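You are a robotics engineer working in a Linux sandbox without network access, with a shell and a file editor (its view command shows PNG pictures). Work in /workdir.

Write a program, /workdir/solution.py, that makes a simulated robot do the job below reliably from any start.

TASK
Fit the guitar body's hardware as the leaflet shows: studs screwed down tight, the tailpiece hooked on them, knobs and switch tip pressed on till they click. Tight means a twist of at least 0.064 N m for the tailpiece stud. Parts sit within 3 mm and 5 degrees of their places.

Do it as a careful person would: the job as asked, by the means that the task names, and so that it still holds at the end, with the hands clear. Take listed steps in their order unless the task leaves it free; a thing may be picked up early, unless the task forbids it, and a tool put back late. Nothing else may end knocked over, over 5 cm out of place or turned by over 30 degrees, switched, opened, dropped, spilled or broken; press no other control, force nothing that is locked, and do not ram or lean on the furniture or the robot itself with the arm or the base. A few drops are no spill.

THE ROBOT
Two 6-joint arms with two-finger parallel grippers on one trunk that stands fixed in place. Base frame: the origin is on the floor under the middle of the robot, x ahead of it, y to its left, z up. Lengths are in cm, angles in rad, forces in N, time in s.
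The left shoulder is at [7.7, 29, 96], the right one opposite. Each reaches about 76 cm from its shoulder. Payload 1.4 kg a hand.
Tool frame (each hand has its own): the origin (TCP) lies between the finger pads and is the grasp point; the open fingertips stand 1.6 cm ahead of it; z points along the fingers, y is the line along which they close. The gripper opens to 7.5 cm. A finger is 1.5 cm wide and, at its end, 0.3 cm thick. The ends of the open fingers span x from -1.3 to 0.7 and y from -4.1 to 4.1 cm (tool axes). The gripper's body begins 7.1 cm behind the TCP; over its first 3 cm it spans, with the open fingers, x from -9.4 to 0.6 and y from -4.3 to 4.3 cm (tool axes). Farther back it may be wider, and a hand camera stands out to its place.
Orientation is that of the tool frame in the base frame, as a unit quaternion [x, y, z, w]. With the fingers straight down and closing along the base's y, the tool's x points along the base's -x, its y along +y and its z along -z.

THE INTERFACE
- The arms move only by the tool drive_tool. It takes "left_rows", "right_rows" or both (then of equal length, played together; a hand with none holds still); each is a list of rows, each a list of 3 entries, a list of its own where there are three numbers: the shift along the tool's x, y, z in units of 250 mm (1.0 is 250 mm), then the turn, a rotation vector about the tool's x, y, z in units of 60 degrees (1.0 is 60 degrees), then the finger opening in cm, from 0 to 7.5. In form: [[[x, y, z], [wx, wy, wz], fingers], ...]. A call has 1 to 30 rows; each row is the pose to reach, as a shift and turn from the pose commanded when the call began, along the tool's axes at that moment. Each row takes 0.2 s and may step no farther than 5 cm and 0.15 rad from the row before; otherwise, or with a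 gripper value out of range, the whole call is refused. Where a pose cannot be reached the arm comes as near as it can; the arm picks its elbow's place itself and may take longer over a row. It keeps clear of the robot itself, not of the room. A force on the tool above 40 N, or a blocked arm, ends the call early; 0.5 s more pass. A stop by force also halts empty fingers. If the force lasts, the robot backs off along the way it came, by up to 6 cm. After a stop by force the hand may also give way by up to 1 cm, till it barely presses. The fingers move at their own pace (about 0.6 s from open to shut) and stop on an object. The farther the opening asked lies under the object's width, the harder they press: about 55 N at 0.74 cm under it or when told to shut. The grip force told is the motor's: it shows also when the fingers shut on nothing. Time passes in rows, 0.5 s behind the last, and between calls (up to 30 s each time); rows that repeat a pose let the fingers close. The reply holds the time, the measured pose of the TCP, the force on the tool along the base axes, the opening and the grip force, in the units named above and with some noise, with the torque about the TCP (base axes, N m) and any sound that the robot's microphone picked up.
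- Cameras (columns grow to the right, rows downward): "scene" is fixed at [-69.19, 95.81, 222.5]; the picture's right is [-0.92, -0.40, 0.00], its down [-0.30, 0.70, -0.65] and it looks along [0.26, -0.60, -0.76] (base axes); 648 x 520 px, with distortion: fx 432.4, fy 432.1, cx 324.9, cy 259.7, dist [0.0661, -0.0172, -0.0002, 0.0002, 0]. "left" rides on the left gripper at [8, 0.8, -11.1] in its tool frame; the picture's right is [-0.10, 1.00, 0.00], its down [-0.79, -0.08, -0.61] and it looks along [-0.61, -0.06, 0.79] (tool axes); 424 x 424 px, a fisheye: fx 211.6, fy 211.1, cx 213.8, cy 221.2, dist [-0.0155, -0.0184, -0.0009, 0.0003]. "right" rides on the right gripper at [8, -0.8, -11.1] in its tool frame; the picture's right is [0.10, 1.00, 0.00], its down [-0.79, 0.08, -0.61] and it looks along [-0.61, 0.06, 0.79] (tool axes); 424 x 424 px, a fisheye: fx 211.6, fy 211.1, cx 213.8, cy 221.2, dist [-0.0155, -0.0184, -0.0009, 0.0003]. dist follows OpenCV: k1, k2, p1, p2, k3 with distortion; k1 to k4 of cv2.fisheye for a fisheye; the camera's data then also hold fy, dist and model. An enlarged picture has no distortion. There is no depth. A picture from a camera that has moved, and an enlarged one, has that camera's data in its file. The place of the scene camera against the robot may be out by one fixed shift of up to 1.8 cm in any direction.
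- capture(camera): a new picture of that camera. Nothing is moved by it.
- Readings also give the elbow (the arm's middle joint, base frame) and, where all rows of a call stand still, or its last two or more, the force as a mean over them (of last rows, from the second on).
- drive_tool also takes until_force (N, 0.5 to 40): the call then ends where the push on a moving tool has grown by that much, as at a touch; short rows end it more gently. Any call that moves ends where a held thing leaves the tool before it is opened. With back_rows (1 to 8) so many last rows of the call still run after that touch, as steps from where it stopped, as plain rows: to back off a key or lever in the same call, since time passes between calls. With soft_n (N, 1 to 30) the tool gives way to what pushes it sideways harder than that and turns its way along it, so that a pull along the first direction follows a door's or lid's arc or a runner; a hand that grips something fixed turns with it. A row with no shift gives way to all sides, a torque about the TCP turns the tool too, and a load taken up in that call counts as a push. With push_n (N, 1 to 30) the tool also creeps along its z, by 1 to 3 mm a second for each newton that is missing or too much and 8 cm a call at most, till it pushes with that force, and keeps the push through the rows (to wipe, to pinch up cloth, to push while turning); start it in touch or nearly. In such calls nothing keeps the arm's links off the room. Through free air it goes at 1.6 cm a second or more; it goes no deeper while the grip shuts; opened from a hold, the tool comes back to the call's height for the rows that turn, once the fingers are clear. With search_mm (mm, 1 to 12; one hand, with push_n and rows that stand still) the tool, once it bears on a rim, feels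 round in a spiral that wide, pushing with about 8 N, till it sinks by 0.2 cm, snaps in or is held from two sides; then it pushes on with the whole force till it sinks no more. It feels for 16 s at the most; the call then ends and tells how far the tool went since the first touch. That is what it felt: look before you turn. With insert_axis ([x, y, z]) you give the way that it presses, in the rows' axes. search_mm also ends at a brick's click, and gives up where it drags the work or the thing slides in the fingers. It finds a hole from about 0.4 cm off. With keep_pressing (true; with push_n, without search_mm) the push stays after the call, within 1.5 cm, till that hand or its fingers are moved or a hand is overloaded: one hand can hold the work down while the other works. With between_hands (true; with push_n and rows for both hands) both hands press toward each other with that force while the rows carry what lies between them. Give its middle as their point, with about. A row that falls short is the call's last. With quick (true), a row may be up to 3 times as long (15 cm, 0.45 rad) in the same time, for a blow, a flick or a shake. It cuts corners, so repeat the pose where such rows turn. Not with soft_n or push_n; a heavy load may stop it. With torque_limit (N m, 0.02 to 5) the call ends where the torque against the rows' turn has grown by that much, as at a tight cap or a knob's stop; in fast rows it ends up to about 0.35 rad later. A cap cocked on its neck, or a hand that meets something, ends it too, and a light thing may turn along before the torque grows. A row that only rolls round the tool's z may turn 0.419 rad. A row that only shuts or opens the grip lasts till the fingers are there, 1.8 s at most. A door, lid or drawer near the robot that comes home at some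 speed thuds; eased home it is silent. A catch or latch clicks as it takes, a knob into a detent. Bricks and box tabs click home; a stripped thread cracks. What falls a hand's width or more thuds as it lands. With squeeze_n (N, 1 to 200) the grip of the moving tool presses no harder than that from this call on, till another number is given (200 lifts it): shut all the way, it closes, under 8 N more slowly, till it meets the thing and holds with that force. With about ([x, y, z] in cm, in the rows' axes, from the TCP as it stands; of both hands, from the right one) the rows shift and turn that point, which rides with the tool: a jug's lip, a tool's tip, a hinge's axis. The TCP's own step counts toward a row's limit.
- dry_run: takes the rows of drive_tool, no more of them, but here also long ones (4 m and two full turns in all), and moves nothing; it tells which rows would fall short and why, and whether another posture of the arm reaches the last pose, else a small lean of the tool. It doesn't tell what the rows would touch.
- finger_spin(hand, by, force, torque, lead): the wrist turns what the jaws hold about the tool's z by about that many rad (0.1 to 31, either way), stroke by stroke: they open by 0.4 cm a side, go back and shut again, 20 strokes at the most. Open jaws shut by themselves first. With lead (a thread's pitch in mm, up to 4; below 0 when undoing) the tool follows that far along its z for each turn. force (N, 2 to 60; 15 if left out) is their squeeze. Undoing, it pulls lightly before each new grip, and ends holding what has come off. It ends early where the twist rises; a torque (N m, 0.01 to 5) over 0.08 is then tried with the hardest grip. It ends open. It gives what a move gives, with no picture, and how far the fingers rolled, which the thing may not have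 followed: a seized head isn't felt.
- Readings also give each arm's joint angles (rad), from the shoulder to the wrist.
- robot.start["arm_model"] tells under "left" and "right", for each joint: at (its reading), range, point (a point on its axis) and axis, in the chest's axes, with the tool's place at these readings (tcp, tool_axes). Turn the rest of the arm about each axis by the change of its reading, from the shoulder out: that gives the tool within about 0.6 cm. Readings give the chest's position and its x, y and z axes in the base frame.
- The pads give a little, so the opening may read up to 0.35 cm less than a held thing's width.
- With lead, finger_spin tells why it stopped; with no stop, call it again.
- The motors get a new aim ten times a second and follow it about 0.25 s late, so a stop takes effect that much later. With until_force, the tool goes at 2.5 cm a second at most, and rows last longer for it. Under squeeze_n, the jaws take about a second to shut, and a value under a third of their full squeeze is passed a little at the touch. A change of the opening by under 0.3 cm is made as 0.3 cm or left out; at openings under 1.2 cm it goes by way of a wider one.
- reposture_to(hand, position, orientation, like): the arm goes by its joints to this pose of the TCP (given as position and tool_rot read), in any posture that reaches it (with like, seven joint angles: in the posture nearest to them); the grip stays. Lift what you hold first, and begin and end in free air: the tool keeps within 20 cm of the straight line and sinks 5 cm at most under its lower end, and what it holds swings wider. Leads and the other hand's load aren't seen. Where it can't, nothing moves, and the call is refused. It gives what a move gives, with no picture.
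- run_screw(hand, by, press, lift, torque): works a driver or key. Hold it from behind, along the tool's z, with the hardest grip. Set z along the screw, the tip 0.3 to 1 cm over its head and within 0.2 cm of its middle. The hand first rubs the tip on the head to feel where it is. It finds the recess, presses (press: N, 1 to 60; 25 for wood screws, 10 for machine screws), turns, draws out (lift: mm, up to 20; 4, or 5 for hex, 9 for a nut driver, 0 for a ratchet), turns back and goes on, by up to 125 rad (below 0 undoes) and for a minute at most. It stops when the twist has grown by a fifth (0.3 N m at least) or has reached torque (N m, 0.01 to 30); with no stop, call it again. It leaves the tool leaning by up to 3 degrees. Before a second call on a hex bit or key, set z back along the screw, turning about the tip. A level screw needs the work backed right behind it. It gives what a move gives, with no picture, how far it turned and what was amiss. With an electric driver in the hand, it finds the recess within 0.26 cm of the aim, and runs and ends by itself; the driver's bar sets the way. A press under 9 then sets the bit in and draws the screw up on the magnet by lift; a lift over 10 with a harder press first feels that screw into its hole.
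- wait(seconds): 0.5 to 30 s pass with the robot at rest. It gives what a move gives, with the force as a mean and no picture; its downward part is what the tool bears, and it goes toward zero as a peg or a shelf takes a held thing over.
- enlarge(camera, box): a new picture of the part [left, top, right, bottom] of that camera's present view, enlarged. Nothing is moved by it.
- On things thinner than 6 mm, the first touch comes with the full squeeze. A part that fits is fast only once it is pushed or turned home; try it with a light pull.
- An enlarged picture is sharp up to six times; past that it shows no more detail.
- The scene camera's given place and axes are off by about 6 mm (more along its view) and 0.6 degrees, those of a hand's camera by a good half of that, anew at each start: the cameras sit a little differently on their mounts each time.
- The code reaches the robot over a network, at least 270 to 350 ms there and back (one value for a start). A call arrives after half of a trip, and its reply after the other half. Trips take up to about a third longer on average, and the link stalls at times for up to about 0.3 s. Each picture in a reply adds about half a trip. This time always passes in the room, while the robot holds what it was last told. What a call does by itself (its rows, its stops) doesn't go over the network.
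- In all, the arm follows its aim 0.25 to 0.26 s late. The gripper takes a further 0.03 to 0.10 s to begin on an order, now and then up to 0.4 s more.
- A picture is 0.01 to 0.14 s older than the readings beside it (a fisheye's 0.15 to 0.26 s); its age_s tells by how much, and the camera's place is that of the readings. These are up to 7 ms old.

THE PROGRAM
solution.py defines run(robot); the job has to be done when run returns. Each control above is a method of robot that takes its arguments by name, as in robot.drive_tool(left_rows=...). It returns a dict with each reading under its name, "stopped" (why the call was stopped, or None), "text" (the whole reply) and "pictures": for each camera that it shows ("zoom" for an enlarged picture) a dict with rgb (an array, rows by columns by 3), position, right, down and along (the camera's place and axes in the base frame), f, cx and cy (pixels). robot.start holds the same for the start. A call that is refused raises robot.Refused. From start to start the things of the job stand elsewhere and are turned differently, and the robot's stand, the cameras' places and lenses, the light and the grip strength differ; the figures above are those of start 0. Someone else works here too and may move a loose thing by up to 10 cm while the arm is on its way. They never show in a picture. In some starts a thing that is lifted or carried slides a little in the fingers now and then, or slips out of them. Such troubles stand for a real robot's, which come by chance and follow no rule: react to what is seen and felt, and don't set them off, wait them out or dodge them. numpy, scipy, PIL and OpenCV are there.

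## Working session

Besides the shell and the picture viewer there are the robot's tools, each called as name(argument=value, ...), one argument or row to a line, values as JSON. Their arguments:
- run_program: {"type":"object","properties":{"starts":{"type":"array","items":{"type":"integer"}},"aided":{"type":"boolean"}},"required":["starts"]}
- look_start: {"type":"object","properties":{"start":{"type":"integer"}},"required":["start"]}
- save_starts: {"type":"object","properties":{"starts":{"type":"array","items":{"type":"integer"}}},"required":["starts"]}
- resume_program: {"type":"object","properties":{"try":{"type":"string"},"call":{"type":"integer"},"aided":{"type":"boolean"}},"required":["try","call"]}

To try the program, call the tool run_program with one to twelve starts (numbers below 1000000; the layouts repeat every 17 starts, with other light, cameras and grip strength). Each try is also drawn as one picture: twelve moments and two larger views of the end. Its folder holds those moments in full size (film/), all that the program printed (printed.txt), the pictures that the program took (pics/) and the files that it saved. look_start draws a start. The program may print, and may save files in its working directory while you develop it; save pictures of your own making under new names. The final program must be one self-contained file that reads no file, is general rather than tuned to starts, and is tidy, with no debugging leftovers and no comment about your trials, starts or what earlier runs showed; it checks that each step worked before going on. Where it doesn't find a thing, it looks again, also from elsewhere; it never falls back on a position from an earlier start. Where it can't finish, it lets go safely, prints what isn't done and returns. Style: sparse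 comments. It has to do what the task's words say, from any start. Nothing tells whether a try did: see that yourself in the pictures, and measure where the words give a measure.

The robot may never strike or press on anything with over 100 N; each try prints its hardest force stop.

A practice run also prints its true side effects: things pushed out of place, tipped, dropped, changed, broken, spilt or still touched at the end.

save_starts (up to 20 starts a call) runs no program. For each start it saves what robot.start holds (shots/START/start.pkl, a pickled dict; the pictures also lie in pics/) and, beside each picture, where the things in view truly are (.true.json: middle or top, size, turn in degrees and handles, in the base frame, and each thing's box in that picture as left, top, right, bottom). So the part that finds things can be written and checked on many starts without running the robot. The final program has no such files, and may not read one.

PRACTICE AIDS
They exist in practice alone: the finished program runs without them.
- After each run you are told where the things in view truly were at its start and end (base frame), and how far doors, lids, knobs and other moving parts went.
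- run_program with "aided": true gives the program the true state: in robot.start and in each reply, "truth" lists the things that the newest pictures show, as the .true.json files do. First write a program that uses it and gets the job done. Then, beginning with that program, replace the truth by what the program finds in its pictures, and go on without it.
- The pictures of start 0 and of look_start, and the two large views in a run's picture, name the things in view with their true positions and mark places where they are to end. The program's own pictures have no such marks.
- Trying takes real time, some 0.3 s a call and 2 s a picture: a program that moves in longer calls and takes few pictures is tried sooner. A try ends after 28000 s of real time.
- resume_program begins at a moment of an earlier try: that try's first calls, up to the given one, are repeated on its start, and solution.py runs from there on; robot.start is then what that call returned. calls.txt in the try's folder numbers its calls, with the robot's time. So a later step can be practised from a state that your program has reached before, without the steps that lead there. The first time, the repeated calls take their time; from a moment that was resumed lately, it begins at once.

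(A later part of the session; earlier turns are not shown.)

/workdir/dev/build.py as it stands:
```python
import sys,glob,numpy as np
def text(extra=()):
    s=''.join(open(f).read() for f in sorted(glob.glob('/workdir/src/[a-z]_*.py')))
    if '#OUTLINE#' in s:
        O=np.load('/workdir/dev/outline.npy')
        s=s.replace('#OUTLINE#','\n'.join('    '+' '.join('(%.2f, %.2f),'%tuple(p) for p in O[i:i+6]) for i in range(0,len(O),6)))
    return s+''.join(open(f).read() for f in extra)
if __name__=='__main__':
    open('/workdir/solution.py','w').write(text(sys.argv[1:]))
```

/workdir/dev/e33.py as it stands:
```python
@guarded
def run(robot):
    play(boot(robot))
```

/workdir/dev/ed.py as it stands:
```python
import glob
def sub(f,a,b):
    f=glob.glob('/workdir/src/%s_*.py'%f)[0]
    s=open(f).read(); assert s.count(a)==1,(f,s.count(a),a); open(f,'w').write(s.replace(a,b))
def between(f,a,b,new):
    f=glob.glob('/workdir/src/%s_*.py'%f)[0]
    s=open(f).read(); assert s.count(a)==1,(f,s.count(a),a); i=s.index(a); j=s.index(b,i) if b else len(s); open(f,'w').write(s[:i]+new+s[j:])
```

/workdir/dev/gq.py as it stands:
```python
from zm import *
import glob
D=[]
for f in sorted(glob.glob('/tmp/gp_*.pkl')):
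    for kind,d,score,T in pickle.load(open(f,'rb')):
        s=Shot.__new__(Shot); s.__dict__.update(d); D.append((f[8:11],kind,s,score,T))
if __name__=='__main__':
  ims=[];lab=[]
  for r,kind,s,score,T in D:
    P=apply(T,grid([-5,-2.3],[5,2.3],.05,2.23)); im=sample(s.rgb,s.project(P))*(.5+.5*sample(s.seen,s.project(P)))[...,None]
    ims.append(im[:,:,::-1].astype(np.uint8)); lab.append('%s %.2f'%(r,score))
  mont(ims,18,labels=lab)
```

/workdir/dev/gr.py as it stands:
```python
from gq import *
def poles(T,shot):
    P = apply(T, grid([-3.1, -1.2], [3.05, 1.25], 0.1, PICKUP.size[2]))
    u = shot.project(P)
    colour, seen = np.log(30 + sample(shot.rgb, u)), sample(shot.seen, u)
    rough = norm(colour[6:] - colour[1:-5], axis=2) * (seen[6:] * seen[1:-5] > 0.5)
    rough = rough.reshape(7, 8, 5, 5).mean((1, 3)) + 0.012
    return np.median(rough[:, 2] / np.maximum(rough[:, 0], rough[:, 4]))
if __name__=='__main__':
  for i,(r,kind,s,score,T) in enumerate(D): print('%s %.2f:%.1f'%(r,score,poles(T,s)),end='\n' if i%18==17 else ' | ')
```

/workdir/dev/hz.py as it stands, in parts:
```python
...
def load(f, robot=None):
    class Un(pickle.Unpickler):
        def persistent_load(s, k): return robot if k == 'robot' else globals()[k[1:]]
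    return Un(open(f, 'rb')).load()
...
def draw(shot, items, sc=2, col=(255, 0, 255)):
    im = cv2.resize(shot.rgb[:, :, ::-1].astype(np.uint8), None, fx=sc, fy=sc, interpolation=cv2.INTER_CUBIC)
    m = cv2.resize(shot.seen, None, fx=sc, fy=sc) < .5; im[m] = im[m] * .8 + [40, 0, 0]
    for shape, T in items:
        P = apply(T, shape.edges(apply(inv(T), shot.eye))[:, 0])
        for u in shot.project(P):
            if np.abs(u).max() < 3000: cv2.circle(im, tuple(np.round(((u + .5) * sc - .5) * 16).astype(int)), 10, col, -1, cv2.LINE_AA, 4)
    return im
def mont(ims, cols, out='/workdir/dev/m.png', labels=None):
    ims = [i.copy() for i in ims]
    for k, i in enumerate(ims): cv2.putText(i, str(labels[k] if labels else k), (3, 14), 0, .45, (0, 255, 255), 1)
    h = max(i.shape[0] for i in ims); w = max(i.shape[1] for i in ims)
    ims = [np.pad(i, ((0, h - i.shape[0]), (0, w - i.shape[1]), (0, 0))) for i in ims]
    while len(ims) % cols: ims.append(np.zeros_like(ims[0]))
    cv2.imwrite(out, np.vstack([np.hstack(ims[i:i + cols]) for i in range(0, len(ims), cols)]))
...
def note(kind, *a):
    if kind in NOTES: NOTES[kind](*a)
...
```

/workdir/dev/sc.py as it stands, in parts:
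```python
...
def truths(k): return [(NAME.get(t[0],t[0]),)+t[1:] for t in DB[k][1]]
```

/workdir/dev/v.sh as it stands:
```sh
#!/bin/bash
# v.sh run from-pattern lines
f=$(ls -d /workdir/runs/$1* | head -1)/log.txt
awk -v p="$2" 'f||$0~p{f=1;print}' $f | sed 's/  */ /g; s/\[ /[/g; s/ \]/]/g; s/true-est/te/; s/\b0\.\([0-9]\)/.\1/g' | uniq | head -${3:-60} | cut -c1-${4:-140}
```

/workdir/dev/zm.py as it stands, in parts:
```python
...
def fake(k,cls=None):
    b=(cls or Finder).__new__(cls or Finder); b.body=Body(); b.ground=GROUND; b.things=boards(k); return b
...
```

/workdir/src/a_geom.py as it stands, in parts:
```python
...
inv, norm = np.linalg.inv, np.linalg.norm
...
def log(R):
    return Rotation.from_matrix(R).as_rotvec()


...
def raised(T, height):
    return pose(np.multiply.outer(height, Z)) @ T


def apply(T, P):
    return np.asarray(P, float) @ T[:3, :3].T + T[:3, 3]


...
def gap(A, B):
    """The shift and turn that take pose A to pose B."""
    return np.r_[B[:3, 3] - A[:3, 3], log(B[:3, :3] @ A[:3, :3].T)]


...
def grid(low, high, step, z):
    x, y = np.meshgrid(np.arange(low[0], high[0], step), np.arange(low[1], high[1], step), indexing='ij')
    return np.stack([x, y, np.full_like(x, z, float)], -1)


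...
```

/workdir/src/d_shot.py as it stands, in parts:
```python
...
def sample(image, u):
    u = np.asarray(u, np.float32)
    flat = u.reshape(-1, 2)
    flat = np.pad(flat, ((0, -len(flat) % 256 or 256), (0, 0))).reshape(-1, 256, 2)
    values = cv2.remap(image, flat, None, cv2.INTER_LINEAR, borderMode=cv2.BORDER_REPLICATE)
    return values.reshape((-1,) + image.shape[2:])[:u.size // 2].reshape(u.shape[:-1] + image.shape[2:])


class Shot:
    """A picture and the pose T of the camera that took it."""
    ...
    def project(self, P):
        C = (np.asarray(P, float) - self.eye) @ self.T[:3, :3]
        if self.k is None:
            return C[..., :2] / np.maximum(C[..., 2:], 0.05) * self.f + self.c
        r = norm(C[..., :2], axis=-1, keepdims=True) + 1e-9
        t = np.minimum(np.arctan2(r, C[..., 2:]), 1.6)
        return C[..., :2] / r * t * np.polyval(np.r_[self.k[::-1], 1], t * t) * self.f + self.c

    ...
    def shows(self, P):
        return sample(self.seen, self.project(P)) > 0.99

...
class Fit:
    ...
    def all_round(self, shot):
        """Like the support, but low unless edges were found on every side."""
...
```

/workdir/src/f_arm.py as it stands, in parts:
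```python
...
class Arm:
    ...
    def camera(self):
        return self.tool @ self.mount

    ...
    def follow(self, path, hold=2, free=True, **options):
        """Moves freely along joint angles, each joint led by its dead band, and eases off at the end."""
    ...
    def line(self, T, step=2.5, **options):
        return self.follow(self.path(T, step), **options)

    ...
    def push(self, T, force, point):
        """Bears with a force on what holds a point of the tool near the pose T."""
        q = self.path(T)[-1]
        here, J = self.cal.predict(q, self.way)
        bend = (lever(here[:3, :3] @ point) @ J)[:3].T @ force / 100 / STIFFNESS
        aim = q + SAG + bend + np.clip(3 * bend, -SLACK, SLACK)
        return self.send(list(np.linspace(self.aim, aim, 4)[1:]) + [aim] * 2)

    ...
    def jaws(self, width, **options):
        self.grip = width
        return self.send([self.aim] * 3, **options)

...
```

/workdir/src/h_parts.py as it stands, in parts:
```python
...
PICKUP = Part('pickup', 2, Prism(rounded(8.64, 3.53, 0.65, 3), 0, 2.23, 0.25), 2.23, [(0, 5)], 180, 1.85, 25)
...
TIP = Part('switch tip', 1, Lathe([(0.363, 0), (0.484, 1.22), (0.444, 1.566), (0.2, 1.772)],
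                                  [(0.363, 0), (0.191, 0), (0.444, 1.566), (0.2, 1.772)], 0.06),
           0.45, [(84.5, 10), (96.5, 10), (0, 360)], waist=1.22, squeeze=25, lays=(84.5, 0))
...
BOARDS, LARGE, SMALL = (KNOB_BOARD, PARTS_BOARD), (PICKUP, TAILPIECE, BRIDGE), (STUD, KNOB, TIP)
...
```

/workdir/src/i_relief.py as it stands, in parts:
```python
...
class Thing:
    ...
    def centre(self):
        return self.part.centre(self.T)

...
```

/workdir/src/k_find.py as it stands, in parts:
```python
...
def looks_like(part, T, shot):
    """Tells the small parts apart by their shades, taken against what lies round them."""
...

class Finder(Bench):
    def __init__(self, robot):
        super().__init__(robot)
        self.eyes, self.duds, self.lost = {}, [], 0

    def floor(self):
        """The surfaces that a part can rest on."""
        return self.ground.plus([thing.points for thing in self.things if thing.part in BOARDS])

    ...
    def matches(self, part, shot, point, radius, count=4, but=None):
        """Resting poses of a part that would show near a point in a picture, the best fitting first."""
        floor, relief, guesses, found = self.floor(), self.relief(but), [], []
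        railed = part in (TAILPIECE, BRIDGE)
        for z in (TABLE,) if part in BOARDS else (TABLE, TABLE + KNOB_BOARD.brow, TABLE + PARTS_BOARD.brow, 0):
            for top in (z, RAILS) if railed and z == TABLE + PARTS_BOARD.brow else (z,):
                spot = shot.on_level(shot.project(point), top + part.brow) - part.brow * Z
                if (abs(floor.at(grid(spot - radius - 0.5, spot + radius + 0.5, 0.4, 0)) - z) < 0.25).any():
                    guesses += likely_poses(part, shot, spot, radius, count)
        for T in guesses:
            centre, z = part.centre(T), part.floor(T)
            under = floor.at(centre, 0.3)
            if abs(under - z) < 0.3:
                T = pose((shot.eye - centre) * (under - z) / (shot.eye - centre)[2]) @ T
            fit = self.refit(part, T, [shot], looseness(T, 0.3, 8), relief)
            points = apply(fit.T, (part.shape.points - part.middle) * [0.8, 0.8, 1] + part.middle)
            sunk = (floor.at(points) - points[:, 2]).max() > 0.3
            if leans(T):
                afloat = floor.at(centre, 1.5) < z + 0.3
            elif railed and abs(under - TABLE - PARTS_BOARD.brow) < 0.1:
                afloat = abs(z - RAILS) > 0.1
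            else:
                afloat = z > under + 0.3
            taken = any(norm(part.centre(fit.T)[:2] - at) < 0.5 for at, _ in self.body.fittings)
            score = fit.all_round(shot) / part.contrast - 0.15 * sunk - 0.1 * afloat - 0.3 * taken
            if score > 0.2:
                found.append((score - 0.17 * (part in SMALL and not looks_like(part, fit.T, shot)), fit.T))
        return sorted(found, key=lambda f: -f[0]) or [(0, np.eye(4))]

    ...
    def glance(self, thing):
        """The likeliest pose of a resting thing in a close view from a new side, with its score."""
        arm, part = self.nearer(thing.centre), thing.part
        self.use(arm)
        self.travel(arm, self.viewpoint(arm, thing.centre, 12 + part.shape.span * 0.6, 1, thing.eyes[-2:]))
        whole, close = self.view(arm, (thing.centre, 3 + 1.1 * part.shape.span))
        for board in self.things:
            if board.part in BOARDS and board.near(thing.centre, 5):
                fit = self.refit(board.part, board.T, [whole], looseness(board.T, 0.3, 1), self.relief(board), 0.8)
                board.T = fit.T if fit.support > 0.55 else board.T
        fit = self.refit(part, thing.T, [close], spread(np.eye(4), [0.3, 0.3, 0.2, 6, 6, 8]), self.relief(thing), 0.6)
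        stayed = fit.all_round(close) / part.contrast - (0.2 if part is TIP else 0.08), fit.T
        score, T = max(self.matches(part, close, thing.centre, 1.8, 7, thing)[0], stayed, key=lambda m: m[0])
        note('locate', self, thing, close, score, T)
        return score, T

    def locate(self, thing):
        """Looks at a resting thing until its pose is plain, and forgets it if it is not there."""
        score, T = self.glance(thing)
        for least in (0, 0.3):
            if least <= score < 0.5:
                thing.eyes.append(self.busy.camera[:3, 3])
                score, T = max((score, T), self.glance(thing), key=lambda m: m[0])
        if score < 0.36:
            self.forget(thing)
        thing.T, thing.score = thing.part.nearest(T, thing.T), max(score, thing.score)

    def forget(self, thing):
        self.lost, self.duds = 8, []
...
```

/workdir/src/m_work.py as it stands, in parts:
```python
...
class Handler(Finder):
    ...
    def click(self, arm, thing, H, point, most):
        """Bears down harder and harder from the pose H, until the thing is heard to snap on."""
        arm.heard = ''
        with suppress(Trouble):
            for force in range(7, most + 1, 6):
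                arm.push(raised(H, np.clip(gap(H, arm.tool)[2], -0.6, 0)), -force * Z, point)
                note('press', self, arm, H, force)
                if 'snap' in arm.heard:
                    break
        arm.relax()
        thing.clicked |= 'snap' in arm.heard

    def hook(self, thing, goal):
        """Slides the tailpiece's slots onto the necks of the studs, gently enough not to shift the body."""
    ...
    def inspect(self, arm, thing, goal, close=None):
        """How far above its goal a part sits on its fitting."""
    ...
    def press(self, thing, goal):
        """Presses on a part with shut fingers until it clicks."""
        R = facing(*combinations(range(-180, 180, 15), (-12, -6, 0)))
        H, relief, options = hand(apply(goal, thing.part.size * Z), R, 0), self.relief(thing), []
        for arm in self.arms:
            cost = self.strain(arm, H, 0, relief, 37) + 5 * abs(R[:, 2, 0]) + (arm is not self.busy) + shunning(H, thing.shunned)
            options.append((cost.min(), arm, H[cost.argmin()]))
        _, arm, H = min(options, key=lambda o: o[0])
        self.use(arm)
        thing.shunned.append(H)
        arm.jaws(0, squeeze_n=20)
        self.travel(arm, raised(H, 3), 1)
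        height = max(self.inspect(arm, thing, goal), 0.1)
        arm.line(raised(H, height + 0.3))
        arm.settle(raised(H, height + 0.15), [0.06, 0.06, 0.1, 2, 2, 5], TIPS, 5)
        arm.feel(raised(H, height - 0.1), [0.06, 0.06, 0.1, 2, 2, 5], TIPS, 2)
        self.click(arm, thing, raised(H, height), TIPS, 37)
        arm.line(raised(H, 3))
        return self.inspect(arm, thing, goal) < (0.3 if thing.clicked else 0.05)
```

```bash
cd /workdir/dev; ls /tmp/w_*; cat > gs.py <<'E'
from gr import *
LAY={'062':9,'048':16,'049_start68':0,'044_start52':1,'063':5,'047':14,'049_start63':12,'044_start45':11}
for run in sys.argv[1:] or LAY:
    k=LAY[run]; b=fake(k); tr=[np.array(t[1]) for t in truths(k) if t[0]=='pickup']
    for d,spot,things in pickle.load(open('/tmp/w_%s.pkl'%run,'rb')):
        s=Shot.__new__(Shot); s.__dict__.update(d)
        vis=[t for t in tr if abs(t-spot)[:2].max()<15 and s.shows(t)]
        if not vis: continue
        M=b.matches(PICKUP,s,spot,13,3)
        print(run,spot[:2],[t[:2].round().tolist() for t in vis],' '.join('%s%.2f:%.1f'%('*'*any(norm(PICKUP.centre(T)-t)<1.5 for t in tr),sc,poles(T,s)) for sc,T in M))
        if run=='063': IM=globals().setdefault('IM',[]); IM.append(draw(s,[(PICKUP.shape,T) for sc,T in M],1))
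mont(IM,4)
E
python3 gs.py
```

```text
/tmp/w_044_start45.pkl
/tmp/w_047.pkl
/tmp/w_048.pkl
/tmp/w_049_start63.pkl
/tmp/w_049_start68.pkl
/tmp/w_062.pkl
/tmp/w_063.pkl
062 [  5. -30.] [[4.0, -28.0]] *0.87:5.1 0.31:0.7 0.21:0.9 0.20:0.8
062 [ 20. -27.] [[24.0, -26.0]] *0.65:12.4
062 [ 10. -41.] [[24.0, -26.0], [4.0, -28.0]] 0.29:0.8 0.29:0.8 0.27:0.9
062 [ -9. -41.] [[4.0, -28.0]] 0.36:0.9 0.21:0.9
048 [  5. -30.] [[9.0, -28.0], [11.0, -36.0]] *0.67:7.4 *0.65:6.6 0.43:0.8 *0.29:7.6
048 [ 20. -27.] [[9.0, -28.0], [11.0, -36.0]] *0.89:2.7 *0.89:2.7 0.30:0.6
048 [ 10. -41.] [[9.0, -28.0], [11.0, -36.0]] *0.75:2.2 *0.40:2.1 0.28:0.9 0.23:0.6
049_start68 [  5. -30.] [[9.0, -31.0], [12.0, -36.0]] *0.90:4.2 *0.90:4.2 *0.63:5.2 *0.41:4.0 *0.38:5.6 *0.34:5.8
049_start68 [ 20. -27.] [[9.0, -31.0], [12.0, -36.0]] *0.69:3.8 *0.69:3.8 0.21:0.8
049_start68 [ 10. -41.] [[9.0, -31.0], [12.0, -36.0]] *0.77:5.2 *0.77:5.2 *0.57:5.1 *0.37:6.0 *0.36:5.5 *0.25:5.0
044_start52 [  5. -30.] [[16.0, -25.0]] *0.58:2.4 *0.31:1.9 0.22:0.9 0.21:0.9
044_start52 [ 20. -27.] [[29.0, -23.0], [16.0, -25.0]] *0.84:2.1 *0.68:4.1 0.42:0.7
063 [  5. -30.] [[8.0, -33.0]] *0.58:1.6 *0.46:1.8 0.22:0.8
063 [ 20. -27.] [[8.0, -33.0], [18.0, -36.0]] *0.75:1.0 *0.56:4.6 *0.55:4.6
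047 [  5. -30.] [[10.0, -39.0], [8.0, -30.0]] *0.90:4.2 *0.61:5.3 *0.39:5.1 *0.38:5.1 *0.24:3.7
047 [ 20. -27.] [[8.0, -30.0]] *0.87:1.9 *0.86:1.9 0.21:0.6 0.21:0.8 0.20:0.8
049_start63 [  5. -30.] [[16.0, -29.0], [5.0, -33.0]] *0.89:12.5 *0.87:12.5 *0.83:4.5 *0.33:12.7 *0.26:12.8
049_start63 [ 20. -27.] [[16.0, -29.0]] *0.79:5.9 *0.79:5.9 0.27:0.7
049_start63 [ -9. -41.] [[5.0, -33.0]] *0.33:9.4 *0.29:10.3 0.23:1.1
049_start63 [ 10. -41.] [[16.0, -29.0], [5.0, -33.0]] *0.89:9.2 *0.88:9.1 *0.85:6.7 *0.45:6.4 0.45:6.2 *0.31:9.1
044_start45 [-11. -27.] [[3.0, -32.0]] 0.22:0.9 0.22:0.9
044_start45 [  5. -30.] [[3.0, -32.0]] *0.89:6.7 0.29:1.1 0.26:1.1 *0.21:6.8 0.21:0.6
044_start45 [ 20. -27.] [[21.0, -26.0]] *0.75:7.5 *0.23:0.4 0.23:0.9
```

View /workdir/dev/m.png

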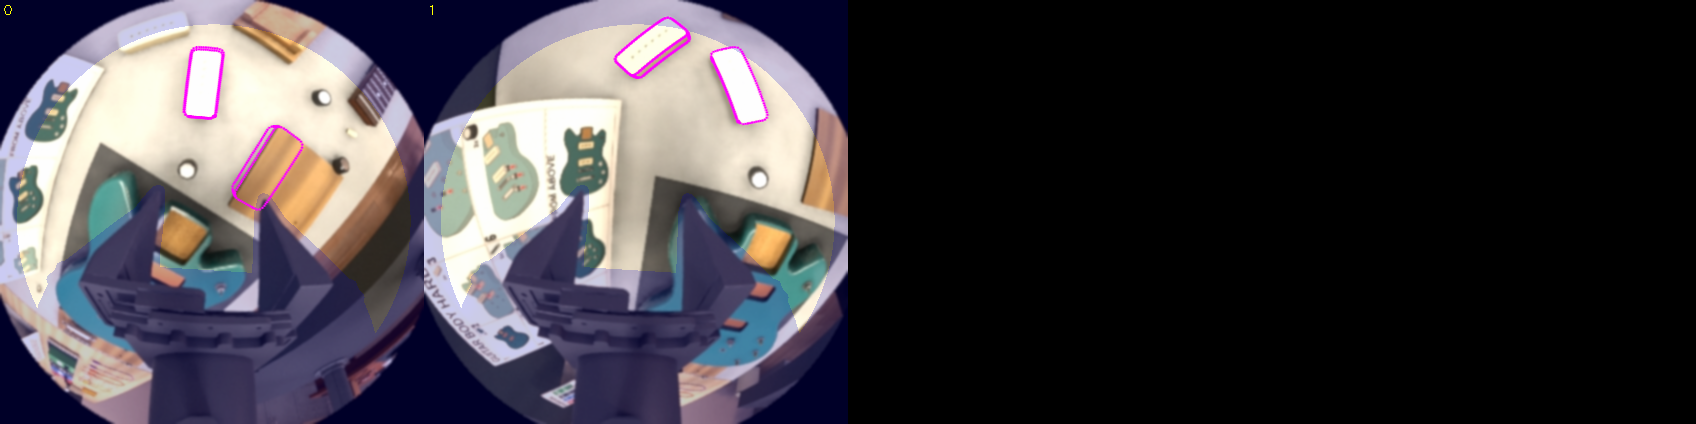

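```bash
cd /workdir/dev; grep -n "class Thing" -A42 ../src/j_bench.py ../src/i_relief.py | cut -d- -f2- | head -60
```

```text
../src/i_relief.py:3:class Thing:
4-    """A part somewhere on the bench, or in a hand that holds it at the pose G."""
5-
6-    def __init__(self, part, T, score=0):
7-        self.part, self.score, self.arm, self.fitted = part, score, None, False
8-        self.G, self.taken, self.width, self.sound, self.T = None, None, 0, False, T
9-        self.clicked, self.failures, self.eyes, self.shunned, self.twists = False, 0, [], [], []
10-
11-    @property
12-    def T(self):
13-        return self.arm.tool @ self.G if self.arm else self.place
14-
15-    @T.setter
16-    def T(self, T):
17-        self.place = T
18-        if self.arm:
19-            self.G = inv(self.arm.tool) @ T
20-
21-    @property
22-    def centre(self):
23-        return self.part.centre(self.T)
24-
25-    @property
26-    def points(self):
27-        return apply(self.T, self.part.shape.points)
28-
29-    def near(self, point, margin):
30-        return norm(np.maximum(abs(apply(inv(self.T), point) - self.part.middle) - self.part.size / 2, 0)) < margin
31-
32-
33-class Relief:
34-    """A height map of the bench. The leaflet rises behind it, and other work may lie at its ends."""
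35-
36-    LOW, STEP = np.array([-40, -64]), 0.1
37-
38-    def __init__(self, height, free=np.zeros(3)):
39-        self.height, self.free, self.maps = height, free, {}
40-
41-    @classmethod
42-    def bare(cls, body):
43-        P = grid(cls.LOW, -cls.LOW, cls.STEP, 0)
44-        height = np.where(body.covers(P), 0, np.where((abs(P[..., :2]) < [16, 20]).all(-1), MAT, TABLE))
45-        return cls(height.astype(np.float32))
```

```bash
cd /workdir/dev; cat > /tmp/p.py <<'E'
from ed import *
sub('k','''class Finder(Bench):''','''def lacks_poles(part, T, shot):
    """Whether a close-up belies a pickup, by showing no row of screws along its top."""
    if part is not PICKUP or shot.k is not None:
        return False
    u = shot.project(apply(T, grid([-3.1, -1.2], [3.05, 1.25], 0.1, part.size[2])))
    colour, seen = np.log(30 + sample(shot.rgb, u)), sample(shot.seen, u) > 0.5
    rough = norm(colour[6:] - colour[1:-5], axis=2) * seen[6:] * seen[1:-5]
    rough = rough.reshape(7, 8, 5, 5).mean((1, 3)) + 0.012
    return np.median(rough[:, 2] / np.maximum(rough[:, 0], rough[:, 4])) < 1.8


class Finder(Bench):''')
sub('k','''            if score > 0.2:
                found.append((score - 0.17 * (part in SMALL and not looks_like(part, fit.T, shot)), fit.T))''','''            if score > 0.2:
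                score -= 0.17 * (part in SMALL and not looks_like(part, fit.T, shot)) + 0.25 * lacks_poles(part, fit.T, shot)
                found.append((score, fit.T))''')
sub('k','''        stayed = fit.all_round(close) / part.contrast - (0.2 if part is TIP else 0.08), fit.T
''','''        discount = 0.08 + 0.12 * (part is TIP) + 0.25 * lacks_poles(part, fit.T, close)
        stayed = fit.all_round(close) / part.contrast - discount, fit.T
''')
sub('n','''            thing.eyes.append(self.busy.camera[:3, 3])
        if thing and thing.arm:
            with suppress(Trouble):
                thing.arm.jaws(0)''','''            thing.eyes.append(self.busy.camera[:3, 3])
        if thing in self.things and thing.failures > 1 and thing.score < 0.57 and not thing.fitted:
            self.things.remove(thing)
            self.duds += [thing.centre] * 2
        if thing and thing.arm:
            with suppress(Trouble):
                thing.arm.jaws(0)''')
E
PYTHONPATH=. python3 /tmp/p.py 2>&1 | tail -3; cd ..; python3 dev/build.py dev/hz.py dev/e32.py dev/e33.py; python3 -c "import solution"
```

```text
(no output)
```

run_program(
  starts=[73],
  aided=true,
)

```text
start 73: the program ran to its end; ended at 1511 s after 808 calls; force stops 0; side effects: none; picture: runs/064_start73/film.png
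truly, at the start (base frame, cm): soapbar pickup middle [47.6, -25.2, 75.1], turned 29.0 degrees; soapbar pickup middle [57.4, -28.3, 75.1], turned -42.0 degrees; tailpiece middle [47.2, 33.0, 77.0], turned -90.0 degrees; bridge middle [47.2, 38.3, 76.9], turned -90.0 degrees; tailpiece stud middle [29.4, 45.5, 74.6], turned 0.0 degrees; tailpiece stud middle [61.2, 28.5, 74.6], turned -89.0 degrees; control knob middle [26.8, -28.6, 75.3], turned -173.0 degrees; control knob middle [43.1, -15.2, 74.8], turned 59.0 degrees; control knob middle [35.1, -33.8, 74.8], turned 88.0 degrees; switch tip middle [28.0, -33.8, 74.4], turned -87.0 degrees; guitar body middle [39.5, 8.0, 77.3], turned -90.0 degrees; knob board middle [30.4, -20.9, 74.8], turned -84.0 degrees; parts board middle [40.7, 35.8, 75.1], turned -90.0 degrees; leaflet middle [70.5, -0.2, 87.3], turned -90.0 degrees
truly, at the end (base frame, cm): soapbar pickup middle [39.5, -1.3, 78.3], turned 90.0 degrees; soapbar pickup middle [39.5, 7.6, 78.3], turned -90.0 degrees; tailpiece middle [39.5, 16.9, 79.1], turned -90.0 degrees; bridge middle [39.5, 12.2, 79.7], turned -90.0 degrees; tailpiece stud middle [43.7, 16.8, 78.6], turned 75.0 degrees; tailpiece stud middle [35.5, 16.8, 78.6], turned 71.0 degrees; control knob middle [30.3, 10.2, 79.5], turned 52.0 degrees; control knob middle [30.0, 20.8, 79.5], turned 74.0 degrees; control knob middle [28.3, 15.4, 79.5], turned 153.0 degrees; switch tip middle [30.5, -4.5, 80.1], turned 128.0 degrees; bass ukulele neck middle [29.0, -59.5, 75.4], turned -90.0 degrees; purple power lead middle [28.7, 62.5, 74.3]; purple power plug middle [38.5, 58.5, 74.6], turned -90.0 degrees; purple power plug middle [38.5, 66.5, 74.6], turned -90.0 degrees; parts board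 middle [40.7, 35.8, 75.1], turned -90.0 degrees; orange patch plug middle [38.6, 73.5, 74.7], turned -90.0 degrees
Trying again: the pickup is gone
Trying again: the knob is not seen in its place
undone [] real 1320
```

```bash
cd /workdir/dev; ./v.sh 064 . 400 120 | grep -v "feed\|^ *sight\|regard\|down\|hover" | head -130
```

```text
 fingers l .78 [-.11 .17 .11 .11 -.19 -.14]
 lead stud .79 [-10.2 37.6 -3.8]
 lead tailpiece .60 [7.7 25. -1.4]
 lead bridge .63 [7.7 30.4 -1.6]
 lead switch tip .35 [5.4 28.7 -2.4]
 lead switch tip .30 [13.6 33.7 -3.9]
 lead switch tip .31 [10. 29.1 -2.4]
 lead stud .62 [21.8 20.6 -3.8]
 fingers r .65 [.33 .06 -.38 .13 -.12 -.11]
 lead knob .64 [-12.8 -36.7 -3.]
 lead knob .65 [3.7 -23.3 -3.6]
 lead switch tip .55 [-11.5 -42. -4.]
 lead pickup .75 [8.2 -33.3 -3.1]
 lead knob .69 [-4.5 -42.1 -3.6]
 lead pickup .56 [18. -36.6 -3.2]
survey [('parts board', .7), ('stud', .79), ('tailpiece', .6), ('bridge', .63), ('stud', .62), ('knob board', .83), ('kn
checkpoint s0 call 68 t 124.1
== seat 0 pickup real 118
 locate pickup .63 [8.15 -33.22 -3.24] ax h118 t0.6 te [-.05 -.03 -.06] y29 t0 #71
 pick r 1.5 y-61 t-6 r0 o5.4 s
 inspect .88 [-0. -0. .14 .41 -.04 -.35] te [0. -.02 -.16] y90 t0 #116 t200
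checkpoint s1 call 116 t 200.0
== seat 1 pickup real 171
 locate pickup .00 [0. 0. 1.12] ax h0 t0.0 te [0. -9.25 -1.22] y90 t0 #119
 locate pickup .00 [0. 0. 1.12] ax h0 t0.0 te [0. -9.25 -1.22] y90 t0 #122
Trying again: the pickup is gone
 lead pickup .72 [13.2 -34.5 -3.2]
 locate pickup .84 [13.08 -34.46 -3.24] ax h32 t0.6 te [-.08 .01 -.06] y-57 t0 #129
 pick r .4 y32 t-21 r0 o5.3 s
 inspect .88 [-.06 .04 .11 .06 -.43 -.08] te [.07 -.09 -.13] y-90 t0 #174 t295
checkpoint s2 call 174 t 295.2
== seat 2 stud real 239
 locate stud .61 [-10.25 37.59 -3.78] ax h-179 t91.1 te [.15 -.14 -.02] y0 t90 #178
 pick l 3.8 y0 t-48 r0 o3.1 s
 inspect .79 [0. 0. .76 -.19 -.06 .01] te [-.01 -.08 -.05] y75 t0 #214 t367
18/.07 16/.05 15/.10 15/.05 18/.08 16/.05 16/.08 15/.09 15/.06 16/.09 16/.06 27/.13 #265 stopped in row 11 (left hand): 
0/-.06 #269 stopped in row 14 (left hand): the held thing left the tool; the commanded pose is now the measured one
0/-.09 inspect .72 [.04 -.06 .03 -2.73 -1.16 0.] te [-.03 -.07 -.02] y75 t0 #273 t530
checkpoint s3 call 273 t 530.5
== seat 3 stud real 443
 locate stud .71 [21.76 20.62 -3.76] ax h90 t90.7 te [-.06 -.17 -.04] y-89 t90 #278
 pick l 6.8 y0 t-29 r0 o4.0 
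 lay [-6.93 6.97 .66] ax h79 t90.1 y-11 t0 r0
 locate stud .72 [-7.1 6.96 .64] ax h78 t91.2 te [0. -.01 .06] y-11 t90 #302
 pick l 1.5 y-101 t-51 r0 o3.1 s
 inspect .78 [-0. -.03 .75 -.24 .06 .01] te [.02 -.06 -.04] y87 t0 #344 t655
15/.08 17/.06 16/.09 19/.07 16/.11 16/.06 17/.05 19/.09 19/.09 17/.07 17/.09 28/.14 #397 stopped in row 10 (left hand): 
0/-.06 #401 stopped in row 17 (left hand): the held thing left the tool; the commanded pose is now the measured one
0/.02 inspect .70 [.03 -.01 .06 -.99 -.52 .01] te [.09 -.09 -.05] y71 t0 #405 t825
checkpoint s4 call 405 t 825.4
== seat 4 tailpiece real 660
 locate tailpiece .58 [7.72 24.95 -1.37] ax h0 t1.6 te [-.02 0. -.03] y-90 t0 #409
 pick l .6 y0 t-18 r0 o3.5 s
 inspect .58 [-.01 .01 -.06 -1.46 -.96 -.26] te [.02 -.1 -.05] y-90 t0 #457 t905
checkpoint s5 call 457 t 905.5
== seat 5 bridge real 733
 locate bridge .74 [7.69 30.41 -1.6] ax h0 t1.5 te [.01 -.16 .1] y-90 t0 #460
 pick l .4 y0 t-6 r0 o3.2 s
 inspect .65 [-.01 .01 .02 .75 -.95 -.1] te [.02 -.06 0.] y-90 t0 #502 t974
checkpoint s6 call 502 t 974.1
== seat 6 knob real 807
 locate knob .69 [-12.77 -36.63 -3.04] ax h-81 t32.4 te [.07 -.02 -.06] y-173 t33 #506
 pick r .5 y98 t-21 r0 o4.3 s
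 press 7 [.03 -.15 -.17] [-0. 1. 9.] 
 press 13 [0. -.19 -.26] [-4. -3. 13.] 
 #544 heard: snap
 press 19 [-.03 -.19 -.43] [-4. -2. 16.] snap
 inspect .68 [-.01 .01 .01 .52 .84 -.02] te [.04 -.06 -.01] y52 t0 #549 t1058
checkpoint s7 call 549 t 1058.1
== seat 7 knob real 891
 locate knob .67 [-4.39 -41.85 -3.61] ax h-71 t0.3 te [-.01 -0. .01] y88 t0 #552
 pick r 1.1 y0 t-21 r0 o4.3 s
 press 7 [-.19 .1 -.52] [2. 3. 6.] 
 press 13 [-.26 .04 -.63] [3. 4. 12.] 
 press 19 [-.42 -.06 -.74] [0. -1. 16.] 
 #600 heard: snap
 press 25 [-.43 -.22 -.96] [1. 1. 18.] snap
 inspect .62 [.02 -0. .04 -.28 -.04 -0.] te [.02 -.07 -.04] y153 t0 #605 t1150
checkpoint s8 call 605 t 1150.8
== seat 8 knob real 988
 locate knob .73 [3.6 -23.27 -3.61] ax h24 t0.4 te [-0. .02 .01] y59 t0 #608
 pick r 1.3 y59 t-29 r0 o4.3 s
 press 7 [-.02 -.09 -.43] [-1. -2. 8.] 
 press 13 [-.2 -.16 -.56] [1. 2. 12.] 
 press 19 [-.29 -.3 -.69] [-0. 0. 16.] 
 #659 heard: snap | stopped in row 5 (right hand): the arm was blocked; the commanded pose is now the measured one
 press 25 [-.14 .07 -.45] [0. 2. 2.] snap
 inspect .63 [-.33 .1 .16 .03 -.04 .94] te [.46 -.18 -.16] y74 t0 #664 t1248
Trying again: the knob is not seen in its place
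 inspect .70 [.04 0. .03 -.45 -1.04 0.] te [.1 -.09 -.03] y74 t0 #670 t1263
 inspect .71 [.04 .04 .09 .14 .13 .03] te [.08 -.11 -.09] y74 t0 #674 t1269
 press 7 [.04 -0. -.07] [-0. 1. 10.] 
 press 13 [.03 -.03 -.09] [-1. 1. 15.] 
 press 19 [.04 -.01 -.12] [0. -1. 20.] 
 press 25 [.06 .02 -.12] [-1. 0. 24.] 
 press 31 [0. -.07 -.18] [-1. 0. 30.] 
 press 37 [-.19 .02 -.42] [-0. 1. 30.] 
 inspect .72 [.03 .03 .07 .14 .15 -.01] te [.09 -.11 -.07] y74 t0 #690 t1296
checkpoint s9 call 690 t 1296.0
== seat 9 switch tip real 1118
 locate switch tip .73 [-11.5 -41.94 -3.92] ax h-159 t85.3 te [-0. .09 -.08] y-87 t85 #695
 pick r 8.0 y20 t2 r0 o2.7 s
 lay [-7.1 -3.41 .43] ax h-40 t85.3 y139 t2 r0
 locate switch tip .80 [-7.16 -3.36 .44] ax h-39 t86.2 te [.06 -.09 -.04] y33 t85 #720
 pick r 4.1 y-39 t32 r0 o2.7 s
 lay [-7.02 -3.79 .84] ax h85 t0.5 y59 t-52 r-2
 locate switch tip .59 [-7.19 -3.98 .89] ax h168 t0.3 te [.09 -.07 .01] y97 t0 #747
 pick r .0 y-18 t-3 r0 o2.7 s
 press 7 [.01 -.03 -.23] [1. 1. 7.] 
 press 13 [.01 -.04 -.43] [-1. 0. 11.] 
 #784 heard: snap
 press 19 [-.05 -.01 -.86] [2. 2. 17.] snap
 inspect .73 [-.03 -.01 .1 -.17 -.72 -0.] te [.06 -.01 -.05] y128 t0 #789 t1477
checkpoint s10 call 789 t 1477.6
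== review
 inspect .78 [.01 -.02 .02 .49 -2.63 .33] te [.04 -.1 -.04] y90 t0 #792 t1483
 inspect .67 [-.05 .06 .13 -.56 -1.43 -.19] te [.08 -.12 -.14] y-90 t0 #793 t1483
 inspect .72 [-.01 .01 .27 -.59 .67 0.] te [.02 -.03 -.21] y128 t0 #794 t1483
 inspect .67 [-.01 -0. .14 -.66 -.21 .03] te [.11 -.09 -.13] y75 t0 #797 t1487
 inspect .80 [.03 .01 .17 -.25 -1.06 -.01] te [.1 -.09 -.16] y71 t0 #798 t1487
 inspect .56 [-.01 .15 -.05 3.34 -1.06 -.39] te [.03 -.18 -.06] y-90 t0 #799 t1487
 inspect .72 [.04 .16 -.02 6.1 -.81 -.16] te [-.03 -.16 .05] y-90 t0 #800 t1487
 inspect .66 [.01 .07 .05 1.09 -.35 -0.] te [.03 -.11 -.05] y52 t0 #801 t1487
 inspect .56 [.04 -.07 .32 -2.43 -1.12 -.06] te [.01 -.03 -.32] y153 t0 #802 t1487
 inspect .54 [-.02 .01 .19 -.52 .85 .1] te [.13 -.1 -.19] y74 t0 #803 t1487
 inspect .69 [-.04 .1 .07 .94 1.7 .24] te [.02 -.15 -.05] y-90 t0 #807 t1503
undone [] real 1320
```

```bash
cd /workdir/dev; cat > /tmp/p.py <<'E'
from ed import *
sub('m','''        height = max(self.inspect(arm, thing, goal), 0.1)
        arm.line(raised(H, height + 0.3))''','''        height = max(self.inspect(arm, thing, goal), 0.1)
        if thing.clicked and height < 0.3:
            return True
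        arm.line(raised(H, height + 0.3))''')
E
PYTHONPATH=. python3 /tmp/p.py 2>&1 | tail -3; cd ..; python3 dev/build.py dev/hz.py dev/e32.py dev/e33.py; python3 -c "import solution"; df -h /workdir | tail -1
```

```text
/dev/vda        252G   22G   60G  27% /
```

run_program(
  starts=[83],
  aided=true,
)

```text
start 83: the program ran to its end; ended at 1731 s after 924 calls; force stops 0; side effects: none; picture: runs/065_start83/film.png
truly, at the start (base frame, cm): soapbar pickup middle [53.7, -12.1, 75.1], turned -55.0 degrees; soapbar pickup middle [66.0, -13.4, 75.1], turned -34.0 degrees; tailpiece middle [51.5, 39.1, 77.0], turned -90.0 degrees; bridge middle [51.5, 44.5, 76.9], turned -90.0 degrees; tailpiece stud middle [27.0, 39.9, 74.6], turned -24.0 degrees; tailpiece stud middle [40.9, 34.3, 74.6], turned 144.0 degrees; control knob middle [41.4, -11.0, 75.8], turned -73.0 degrees; control knob middle [43.2, -27.3, 74.8], turned 136.0 degrees; control knob middle [45.9, -21.0, 74.8], turned -176.0 degrees; guitar body middle [44.5, 13.0, 77.3], turned -90.0 degrees; bass ukulele neck middle [34.0, -54.5, 75.4], turned -90.0 degrees; parts board middle [45.0, 42.0, 75.1], turned -90.0 degrees; knob board middle [36.5, -16.5, 74.8], turned -90.0 degrees; leaflet middle [73.4, 22.6, 87.3], turned -89.0 degrees
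truly, at the end (base frame, cm): soapbar pickup middle [44.4, 3.8, 78.3], turned -90.0 degrees; soapbar pickup middle [44.4, 12.6, 78.3], turned -90.0 degrees; tailpiece middle [44.5, 21.9, 79.1], turned -90.0 degrees; bridge middle [44.5, 17.2, 79.7], turned -90.0 degrees; tailpiece stud middle [48.6, 21.8, 78.6], turned 47.0 degrees; tailpiece stud middle [40.4, 21.8, 78.6], turned 51.0 degrees; control knob middle [35.3, 15.2, 79.5], turned -66.0 degrees; control knob middle [33.3, 20.4, 79.5], turned 157.0 degrees; control knob middle [34.8, 25.8, 79.5], turned -102.0 degrees; switch tip middle [35.5, 0.5, 80.1], turned -165.0 degrees; bass ukulele neck middle [34.0, -54.5, 75.4], turned -90.0 degrees; purple power lead middle [33.7, 67.5, 74.3]; parts board middle [45.0, 42.0, 75.1], turned -90.0 degrees; purple power plug middle [43.5, 63.5, 74.6], turned -90.0 degrees; purple power plug middle [43.5, 71.5, 74.6], turned -90.0 degrees; orange patch plug middle [43.6, 78.5, 74.7], turned -90.0 degrees
   #699 stopped in row 5 (right hand): the arm was blocked; the commanded pose is now the measured one
   #700 stopped in row 8 (right hand): the arm was blocked; the commanded pose is now the measured one
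   #701 stopped in row 8 (right hand): the arm was blocked; the commanded pose is now the measured one
undone [] real 1682
```

```bash
cd /workdir/dev; ./v.sh 065 "seat 2" 400 110 | grep -v "feed\|^ *sight\|regard\|down\|hover\|checkp" | head -82
```

```text
== seat 2 stud real 271
 locate stud .68 [-17.54 26.86 -3.75] ax h155 t89.9 te [.04 -.01 -.05] y-24 t90 #189
 pick l 5.6 y-24 t9 r0 o3.1 s
 lay [-6.96 10.52 .62] ax h119 t90.2 y-60 t9 r0
 locate stud .69 [-7.26 10.41 .64] ax h119 t89.4 te [.06 -.06 -.04] y-150 t90 #212
 pick l 1.4 y-60 t-51 r0 o3.1 s
 inspect .76 [-0. 0. .77 -.07 -.01 .03] te [-.01 -.08 -.06] y47 t0 #254 t441
17/.01 11/.04 15/.06 18/.07 13/.10 15/.05 18/.06 17/.06 10/.06 17/.05 14/.04 #301 stopped in row 15 (left hand
0/.09 #305 stopped in row 12 (left hand): the held thing left the tool; the commanded pose is now the measured
0/-.06 sight l .65 n=275 [.15 .16 .18 .53 -.06 .11]
 inspect .71 [-.03 .02 .01 -.31 -.18 -.01] te [.02 -.1 0.] y47 t0 #309 t594
== seat 3 stud real 516
 locate stud .78 [-3.55 21.37 -3.77] ax h-35 t90.7 te [-.05 -.12 -.03] y144 t90 #313
 pick l 10.5 y-80 t-39 r0 o4.5 
 lay [-3.4 13.95 .66] ax h80 t90.3 y79 t-41 r0
 locate stud .76 [-3.47 13.73 .64] ax h123 t90.9 te [-.03 -.08 .06] y-146 t90 #338
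 pick l 1.5 y-56 t-51 r0 o3.1 s
 inspect .76 [0. 0. .76 -.22 -.02 .03] te [.01 -.08 -.05] y52 t0 #384 t737
18/.07 16/.04 14/.07 18/.05 20/.03 13/.06 16/.04 16/.08 18/.07 11/.03 16/.08 #432 stopped in row 14 (left hand
0/-.07 #436 stopped in row 13 (left hand): the held thing left the tool; the commanded pose is now the measure
0/-.07 inspect .68 [.04 -.06 .05 -2.24 -.7 .01] te [-.02 -.06 -.04] y51 t0 #440 t892
== seat 4 tailpiece real 791
 locate tailpiece .58 [7.05 26.15 -1.37] ax h0 t1.4 te [-.05 -.1 -.03] y-90 t0 #444
 pick l .4 y0 t-9 r0 o3.5 s
 inspect .62 [0. .04 .03 .47 -.73 .15] te [.01 -.11 -.14] y-90 t0 #486 t965
== seat 5 bridge real 861
 locate bridge .73 [7.06 31.53 -1.5] ax h0 t0.9 te [-.06 -.08 0.] y-90 t0 #489
 pick l .4 y0 t-9 r0 o3.2 s
 inspect .57 [-.01 .02 .1 1.83 -.44 -.04] te [.01 -.07 -.07] y-90 t0 #532 t1039
== seat 6 knob real 935
 locate knob .76 [-3.1 -23.97 -2.6] ax h106 t1.2 te [-0. -.08 0.] y-73 t0 #536
 pick r .7 y45 t-24 r0 o4.3 s
 press 7 [-.03 -.01 -.19] [1. 2. 6.] 
 press 13 [-.1 -.06 -.34] [4. 6. 12.] 
 press 19 [-.24 -.2 -.48] [2. 4. 15.] 
 #586 heard: snap
 press 25 [-.38 -.31 -.82] [1. 4. 17.] snap
 inspect .74 [.02 -.01 .06 -.02 .07 0.] te [.02 -.05 -.06] y-66 t0 #591 t1138
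== seat 7 knob real 1044
 locate knob .67 [-1.33 -40.1 -3.6] ax h-172 t0.6 te [.03 -.25 0.] y136 t0 #594
 pick r 1.3 y45 t-29 r0 o4.3 s
 press 7 [-.13 .02 -.32] [2. 4. 8.] 
 press 13 [-.13 -.11 -.47] [3. 4. 10.] 
 press 19 [-.2 -.2 -.64] [1. 2. 15.] 
 #645 heard: snap | stopped in row 5 (right hand): the arm was blocked; the commanded pose is now the measured
 press 25 [-.12 .09 -.32] [-1. -0. 3.] snap
 inspect .77 [.01 0. .07 -.07 .17 .01] te [.03 -.07 -.07] y157 t0 #650 t1237
== seat 8 knob real 1155
 locate knob .77 [1.34 -33.99 -3.59] ax h-162 t0.5 te [.06 -.06 -.01] y-176 t0 #654
 pick r 2.4 y0 t-42 r0 o4.3 s
 press 7 [-.01 -.03 -.31] [-1. -0. 3.] 
 #699 stopped in row 5 (right hand): the arm was blocked; the commanded pose is now the measured one
 press 13 [.04 .05 -.22] [-2. -2. 1.] 
 #700 stopped in row 8 (right hand): the arm was blocked; the commanded pose is now the measured one
 press 19 [-.05 .11 -.24] [-2. -2. 3.] 
 #701 stopped in row 8 (right hand): the arm was blocked; the commanded pose is now the measured one
 press 25 [-.05 .04 -.27] [-2. -2. 2.] 
 #702 heard: snap | stopped in row 8 (right hand): the arm was blocked; the commanded pose is now the measured
 press 31 [-.1 .06 -.42] [-1. -4. 0.] snap
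 inspect .74 [-.04 .02 .04 -.36 -.03 -.04] te [-.03 -.11 -.04] y-102 t0 #707 t1337
== seat 9 switch tip real 1273
 locate switch tip .80 [8.54 -35.26 -3.92] ax h75 t84.8 te [-.14 -.19 -.08] y149 t85 #711
 pick r 7.3 y75 t-39 r0 o2.7 s
 lay [-7.06 -3.53 .4] ax h59 t85.0 y60 t-39 r0
 locate switch tip .82 [-6.97 -3.72 .44] ax h57 t85.5 te [-.03 -.13 -.04] y141 t85 #738
 pick l 5.3 y57 t-9 r0 o2.7 s
 lay [0. 14.05 .5] ax h-99 t84.6 y-102 t-7 r0
 locate switch tip .76 [.11 14.27 .44] ax h-99 t85.9 te [-.01 -.12 -.04] y-26 t85 #761
 pick l 5.3 y-99 t-8 r0 o2.7 s
 lay [-.04 14.02 .39] ax h-100 t84.6 y-106 t-8 r1
 locate switch tip .79 [.08 14.1 .44] ax h-99 t85.9 te [.02 -.15 -.04] y-26 t85 #786
 pick l 3.6 y80 t-42 r0 o1.6 s
 lay [-.03 13.9 .85] ax h-129 t0.6 y99 t42 r0
 locate switch tip .82 [-.12 13.99 .89] ax h165 t0.2 te [.02 -.14 .01] y-62 t0 #811
 pick l .0 y-34 t-3 r0 o2.7 s
 press 7 [-.15 -.12 -.21] [-0. 1. 8.] 
 #900 heard: snap
 press 13 [-.15 -.03 -.79] [1. -1. 10.] snap
 inspect .80 [.02 .02 .12 -.31 .82 0.] te [-.01 -.04 -.07] y-165 t0 #905 t1698
== review
 inspect .81 [-.06 .03 .1 1.3 .08 .13] te [-.04 -.04 -.11] y-90 t0 #908 t1702
 inspect .43 [-.03 -.03 .19 -.45 -1.12 -.46] te [-.05 -.03 -.21] y-90 t0 #909 t1702
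```

```bash
cd /workdir/dev; cat > /tmp/p.py <<'E'
from ed import *
sub('m','''        """Bears down harder and harder from the pose H, until the thing is heard to snap on."""
        arm.heard = ''
        with suppress(Trouble):
            for force in range(7, most + 1, 6):
                arm.push(raised(H, np.clip(gap(H, arm.tool)[2], -0.6, 0)), -force * Z, point)
                note('press', self, arm, H, force)
                if 'snap' in arm.heard:
                    break
''','''        """Bears down harder and harder from the pose H, until the thing is heard to snap on.

        A push that is cut short as blocked falls short of its force, so one more may follow.
        """
        arm.heard = ''
        with suppress(Trouble):
            for force in range(7, 38, 6):
                reply = arm.push(raised(H, np.clip(gap(H, arm.tool)[2], -0.6, 0)), -force * Z, point)
                note('press', self, arm, H, force)
                if 'snap' in arm.heard or force >= most + 6 * bool(reply['stopped']):
                    break
''')
E
PYTHONPATH=. python3 /tmp/p.py 2>&1 | tail -3; cd ..; python3 dev/build.py dev/hz.py dev/e32.py dev/e33.py; python3 -c "import solution"
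```

```text
(no output)
```

run_program(
  starts=[81],
  aided=true,
)

```text
start 81: the program ran to its end; ended at 1602 s after 851 calls; force stops 0; side effects: none; picture: runs/066_start81/film.png
truly, at the start (base frame, cm): soapbar pickup middle [52.6, 2.6, 75.1], turned 179.0 degrees; soapbar pickup middle [47.6, -14.6, 75.1], turned 106.0 degrees; tailpiece middle [40.7, 38.2, 77.0], turned -88.0 degrees; bridge middle [40.5, 43.5, 76.9], turned -88.0 degrees; tailpiece stud middle [21.3, 50.4, 74.6], turned -8.0 degrees; control knob middle [35.7, -23.6, 75.8], turned 49.0 degrees; control knob middle [18.9, -18.8, 74.8], turned 164.0 degrees; control knob middle [52.2, -25.3, 74.8], turned -4.0 degrees; switch tip middle [24.4, -26.7, 74.4], turned -166.0 degrees; parts board middle [34.1, 40.8, 75.1], turned -88.0 degrees; knob board middle [29.5, -18.4, 74.8], turned -82.0 degrees; purple power plug middle [33.5, 63.5, 74.6], turned -90.0 degrees; purple power lead middle [23.7, 67.5, 74.3]; guitar body middle [34.5, 13.0, 77.3], turned -90.0 degrees; purple power plug middle [33.5, 71.5, 74.6], turned -90.0 degrees; orange patch plug middle [33.6, 78.5, 74.7], turned -90.0 degrees
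truly, at the end (base frame, cm): soapbar pickup middle [34.5, 12.6, 78.3], turned -90.0 degrees; soapbar pickup middle [34.6, 3.8, 78.3], turned 90.0 degrees; tailpiece middle [34.5, 21.9, 79.1], turned -90.0 degrees; bridge middle [34.6, 17.2, 79.7], turned -90.0 degrees; tailpiece stud middle [30.4, 21.8, 78.6], turned 85.0 degrees; tailpiece stud middle [38.6, 21.8, 78.6], turned 33.0 degrees; control knob middle [23.3, 20.4, 79.5], turned 129.0 degrees; control knob middle [25.3, 15.2, 79.5], turned -82.0 degrees; control knob middle [24.9, 25.8, 79.5], turned 29.0 degrees; switch tip middle [25.5, 0.5, 80.1], turned 59.0 degrees; bass ukulele neck middle [24.0, -54.5, 75.4], turned -90.0 degrees; parts board middle [34.1, 40.8, 75.1], turned -88.0 degrees; purple power plug middle [33.5, 63.5, 74.6], turned -90.0 degrees; purple power lead middle [23.7, 67.5, 74.3]; purple power plug middle [33.5, 71.5, 74.6], turned -90.0 degrees; orange patch plug middle [33.6, 78.5, 74.7], turned -90.0 degrees
   #727 stopped in row 5 (right hand): the arm was blocked; the commanded pose is now the measured one
   #728 stopped in row 8 (right hand): the arm was blocked; the commanded pose is now the measured one
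undone [] real 1487
```

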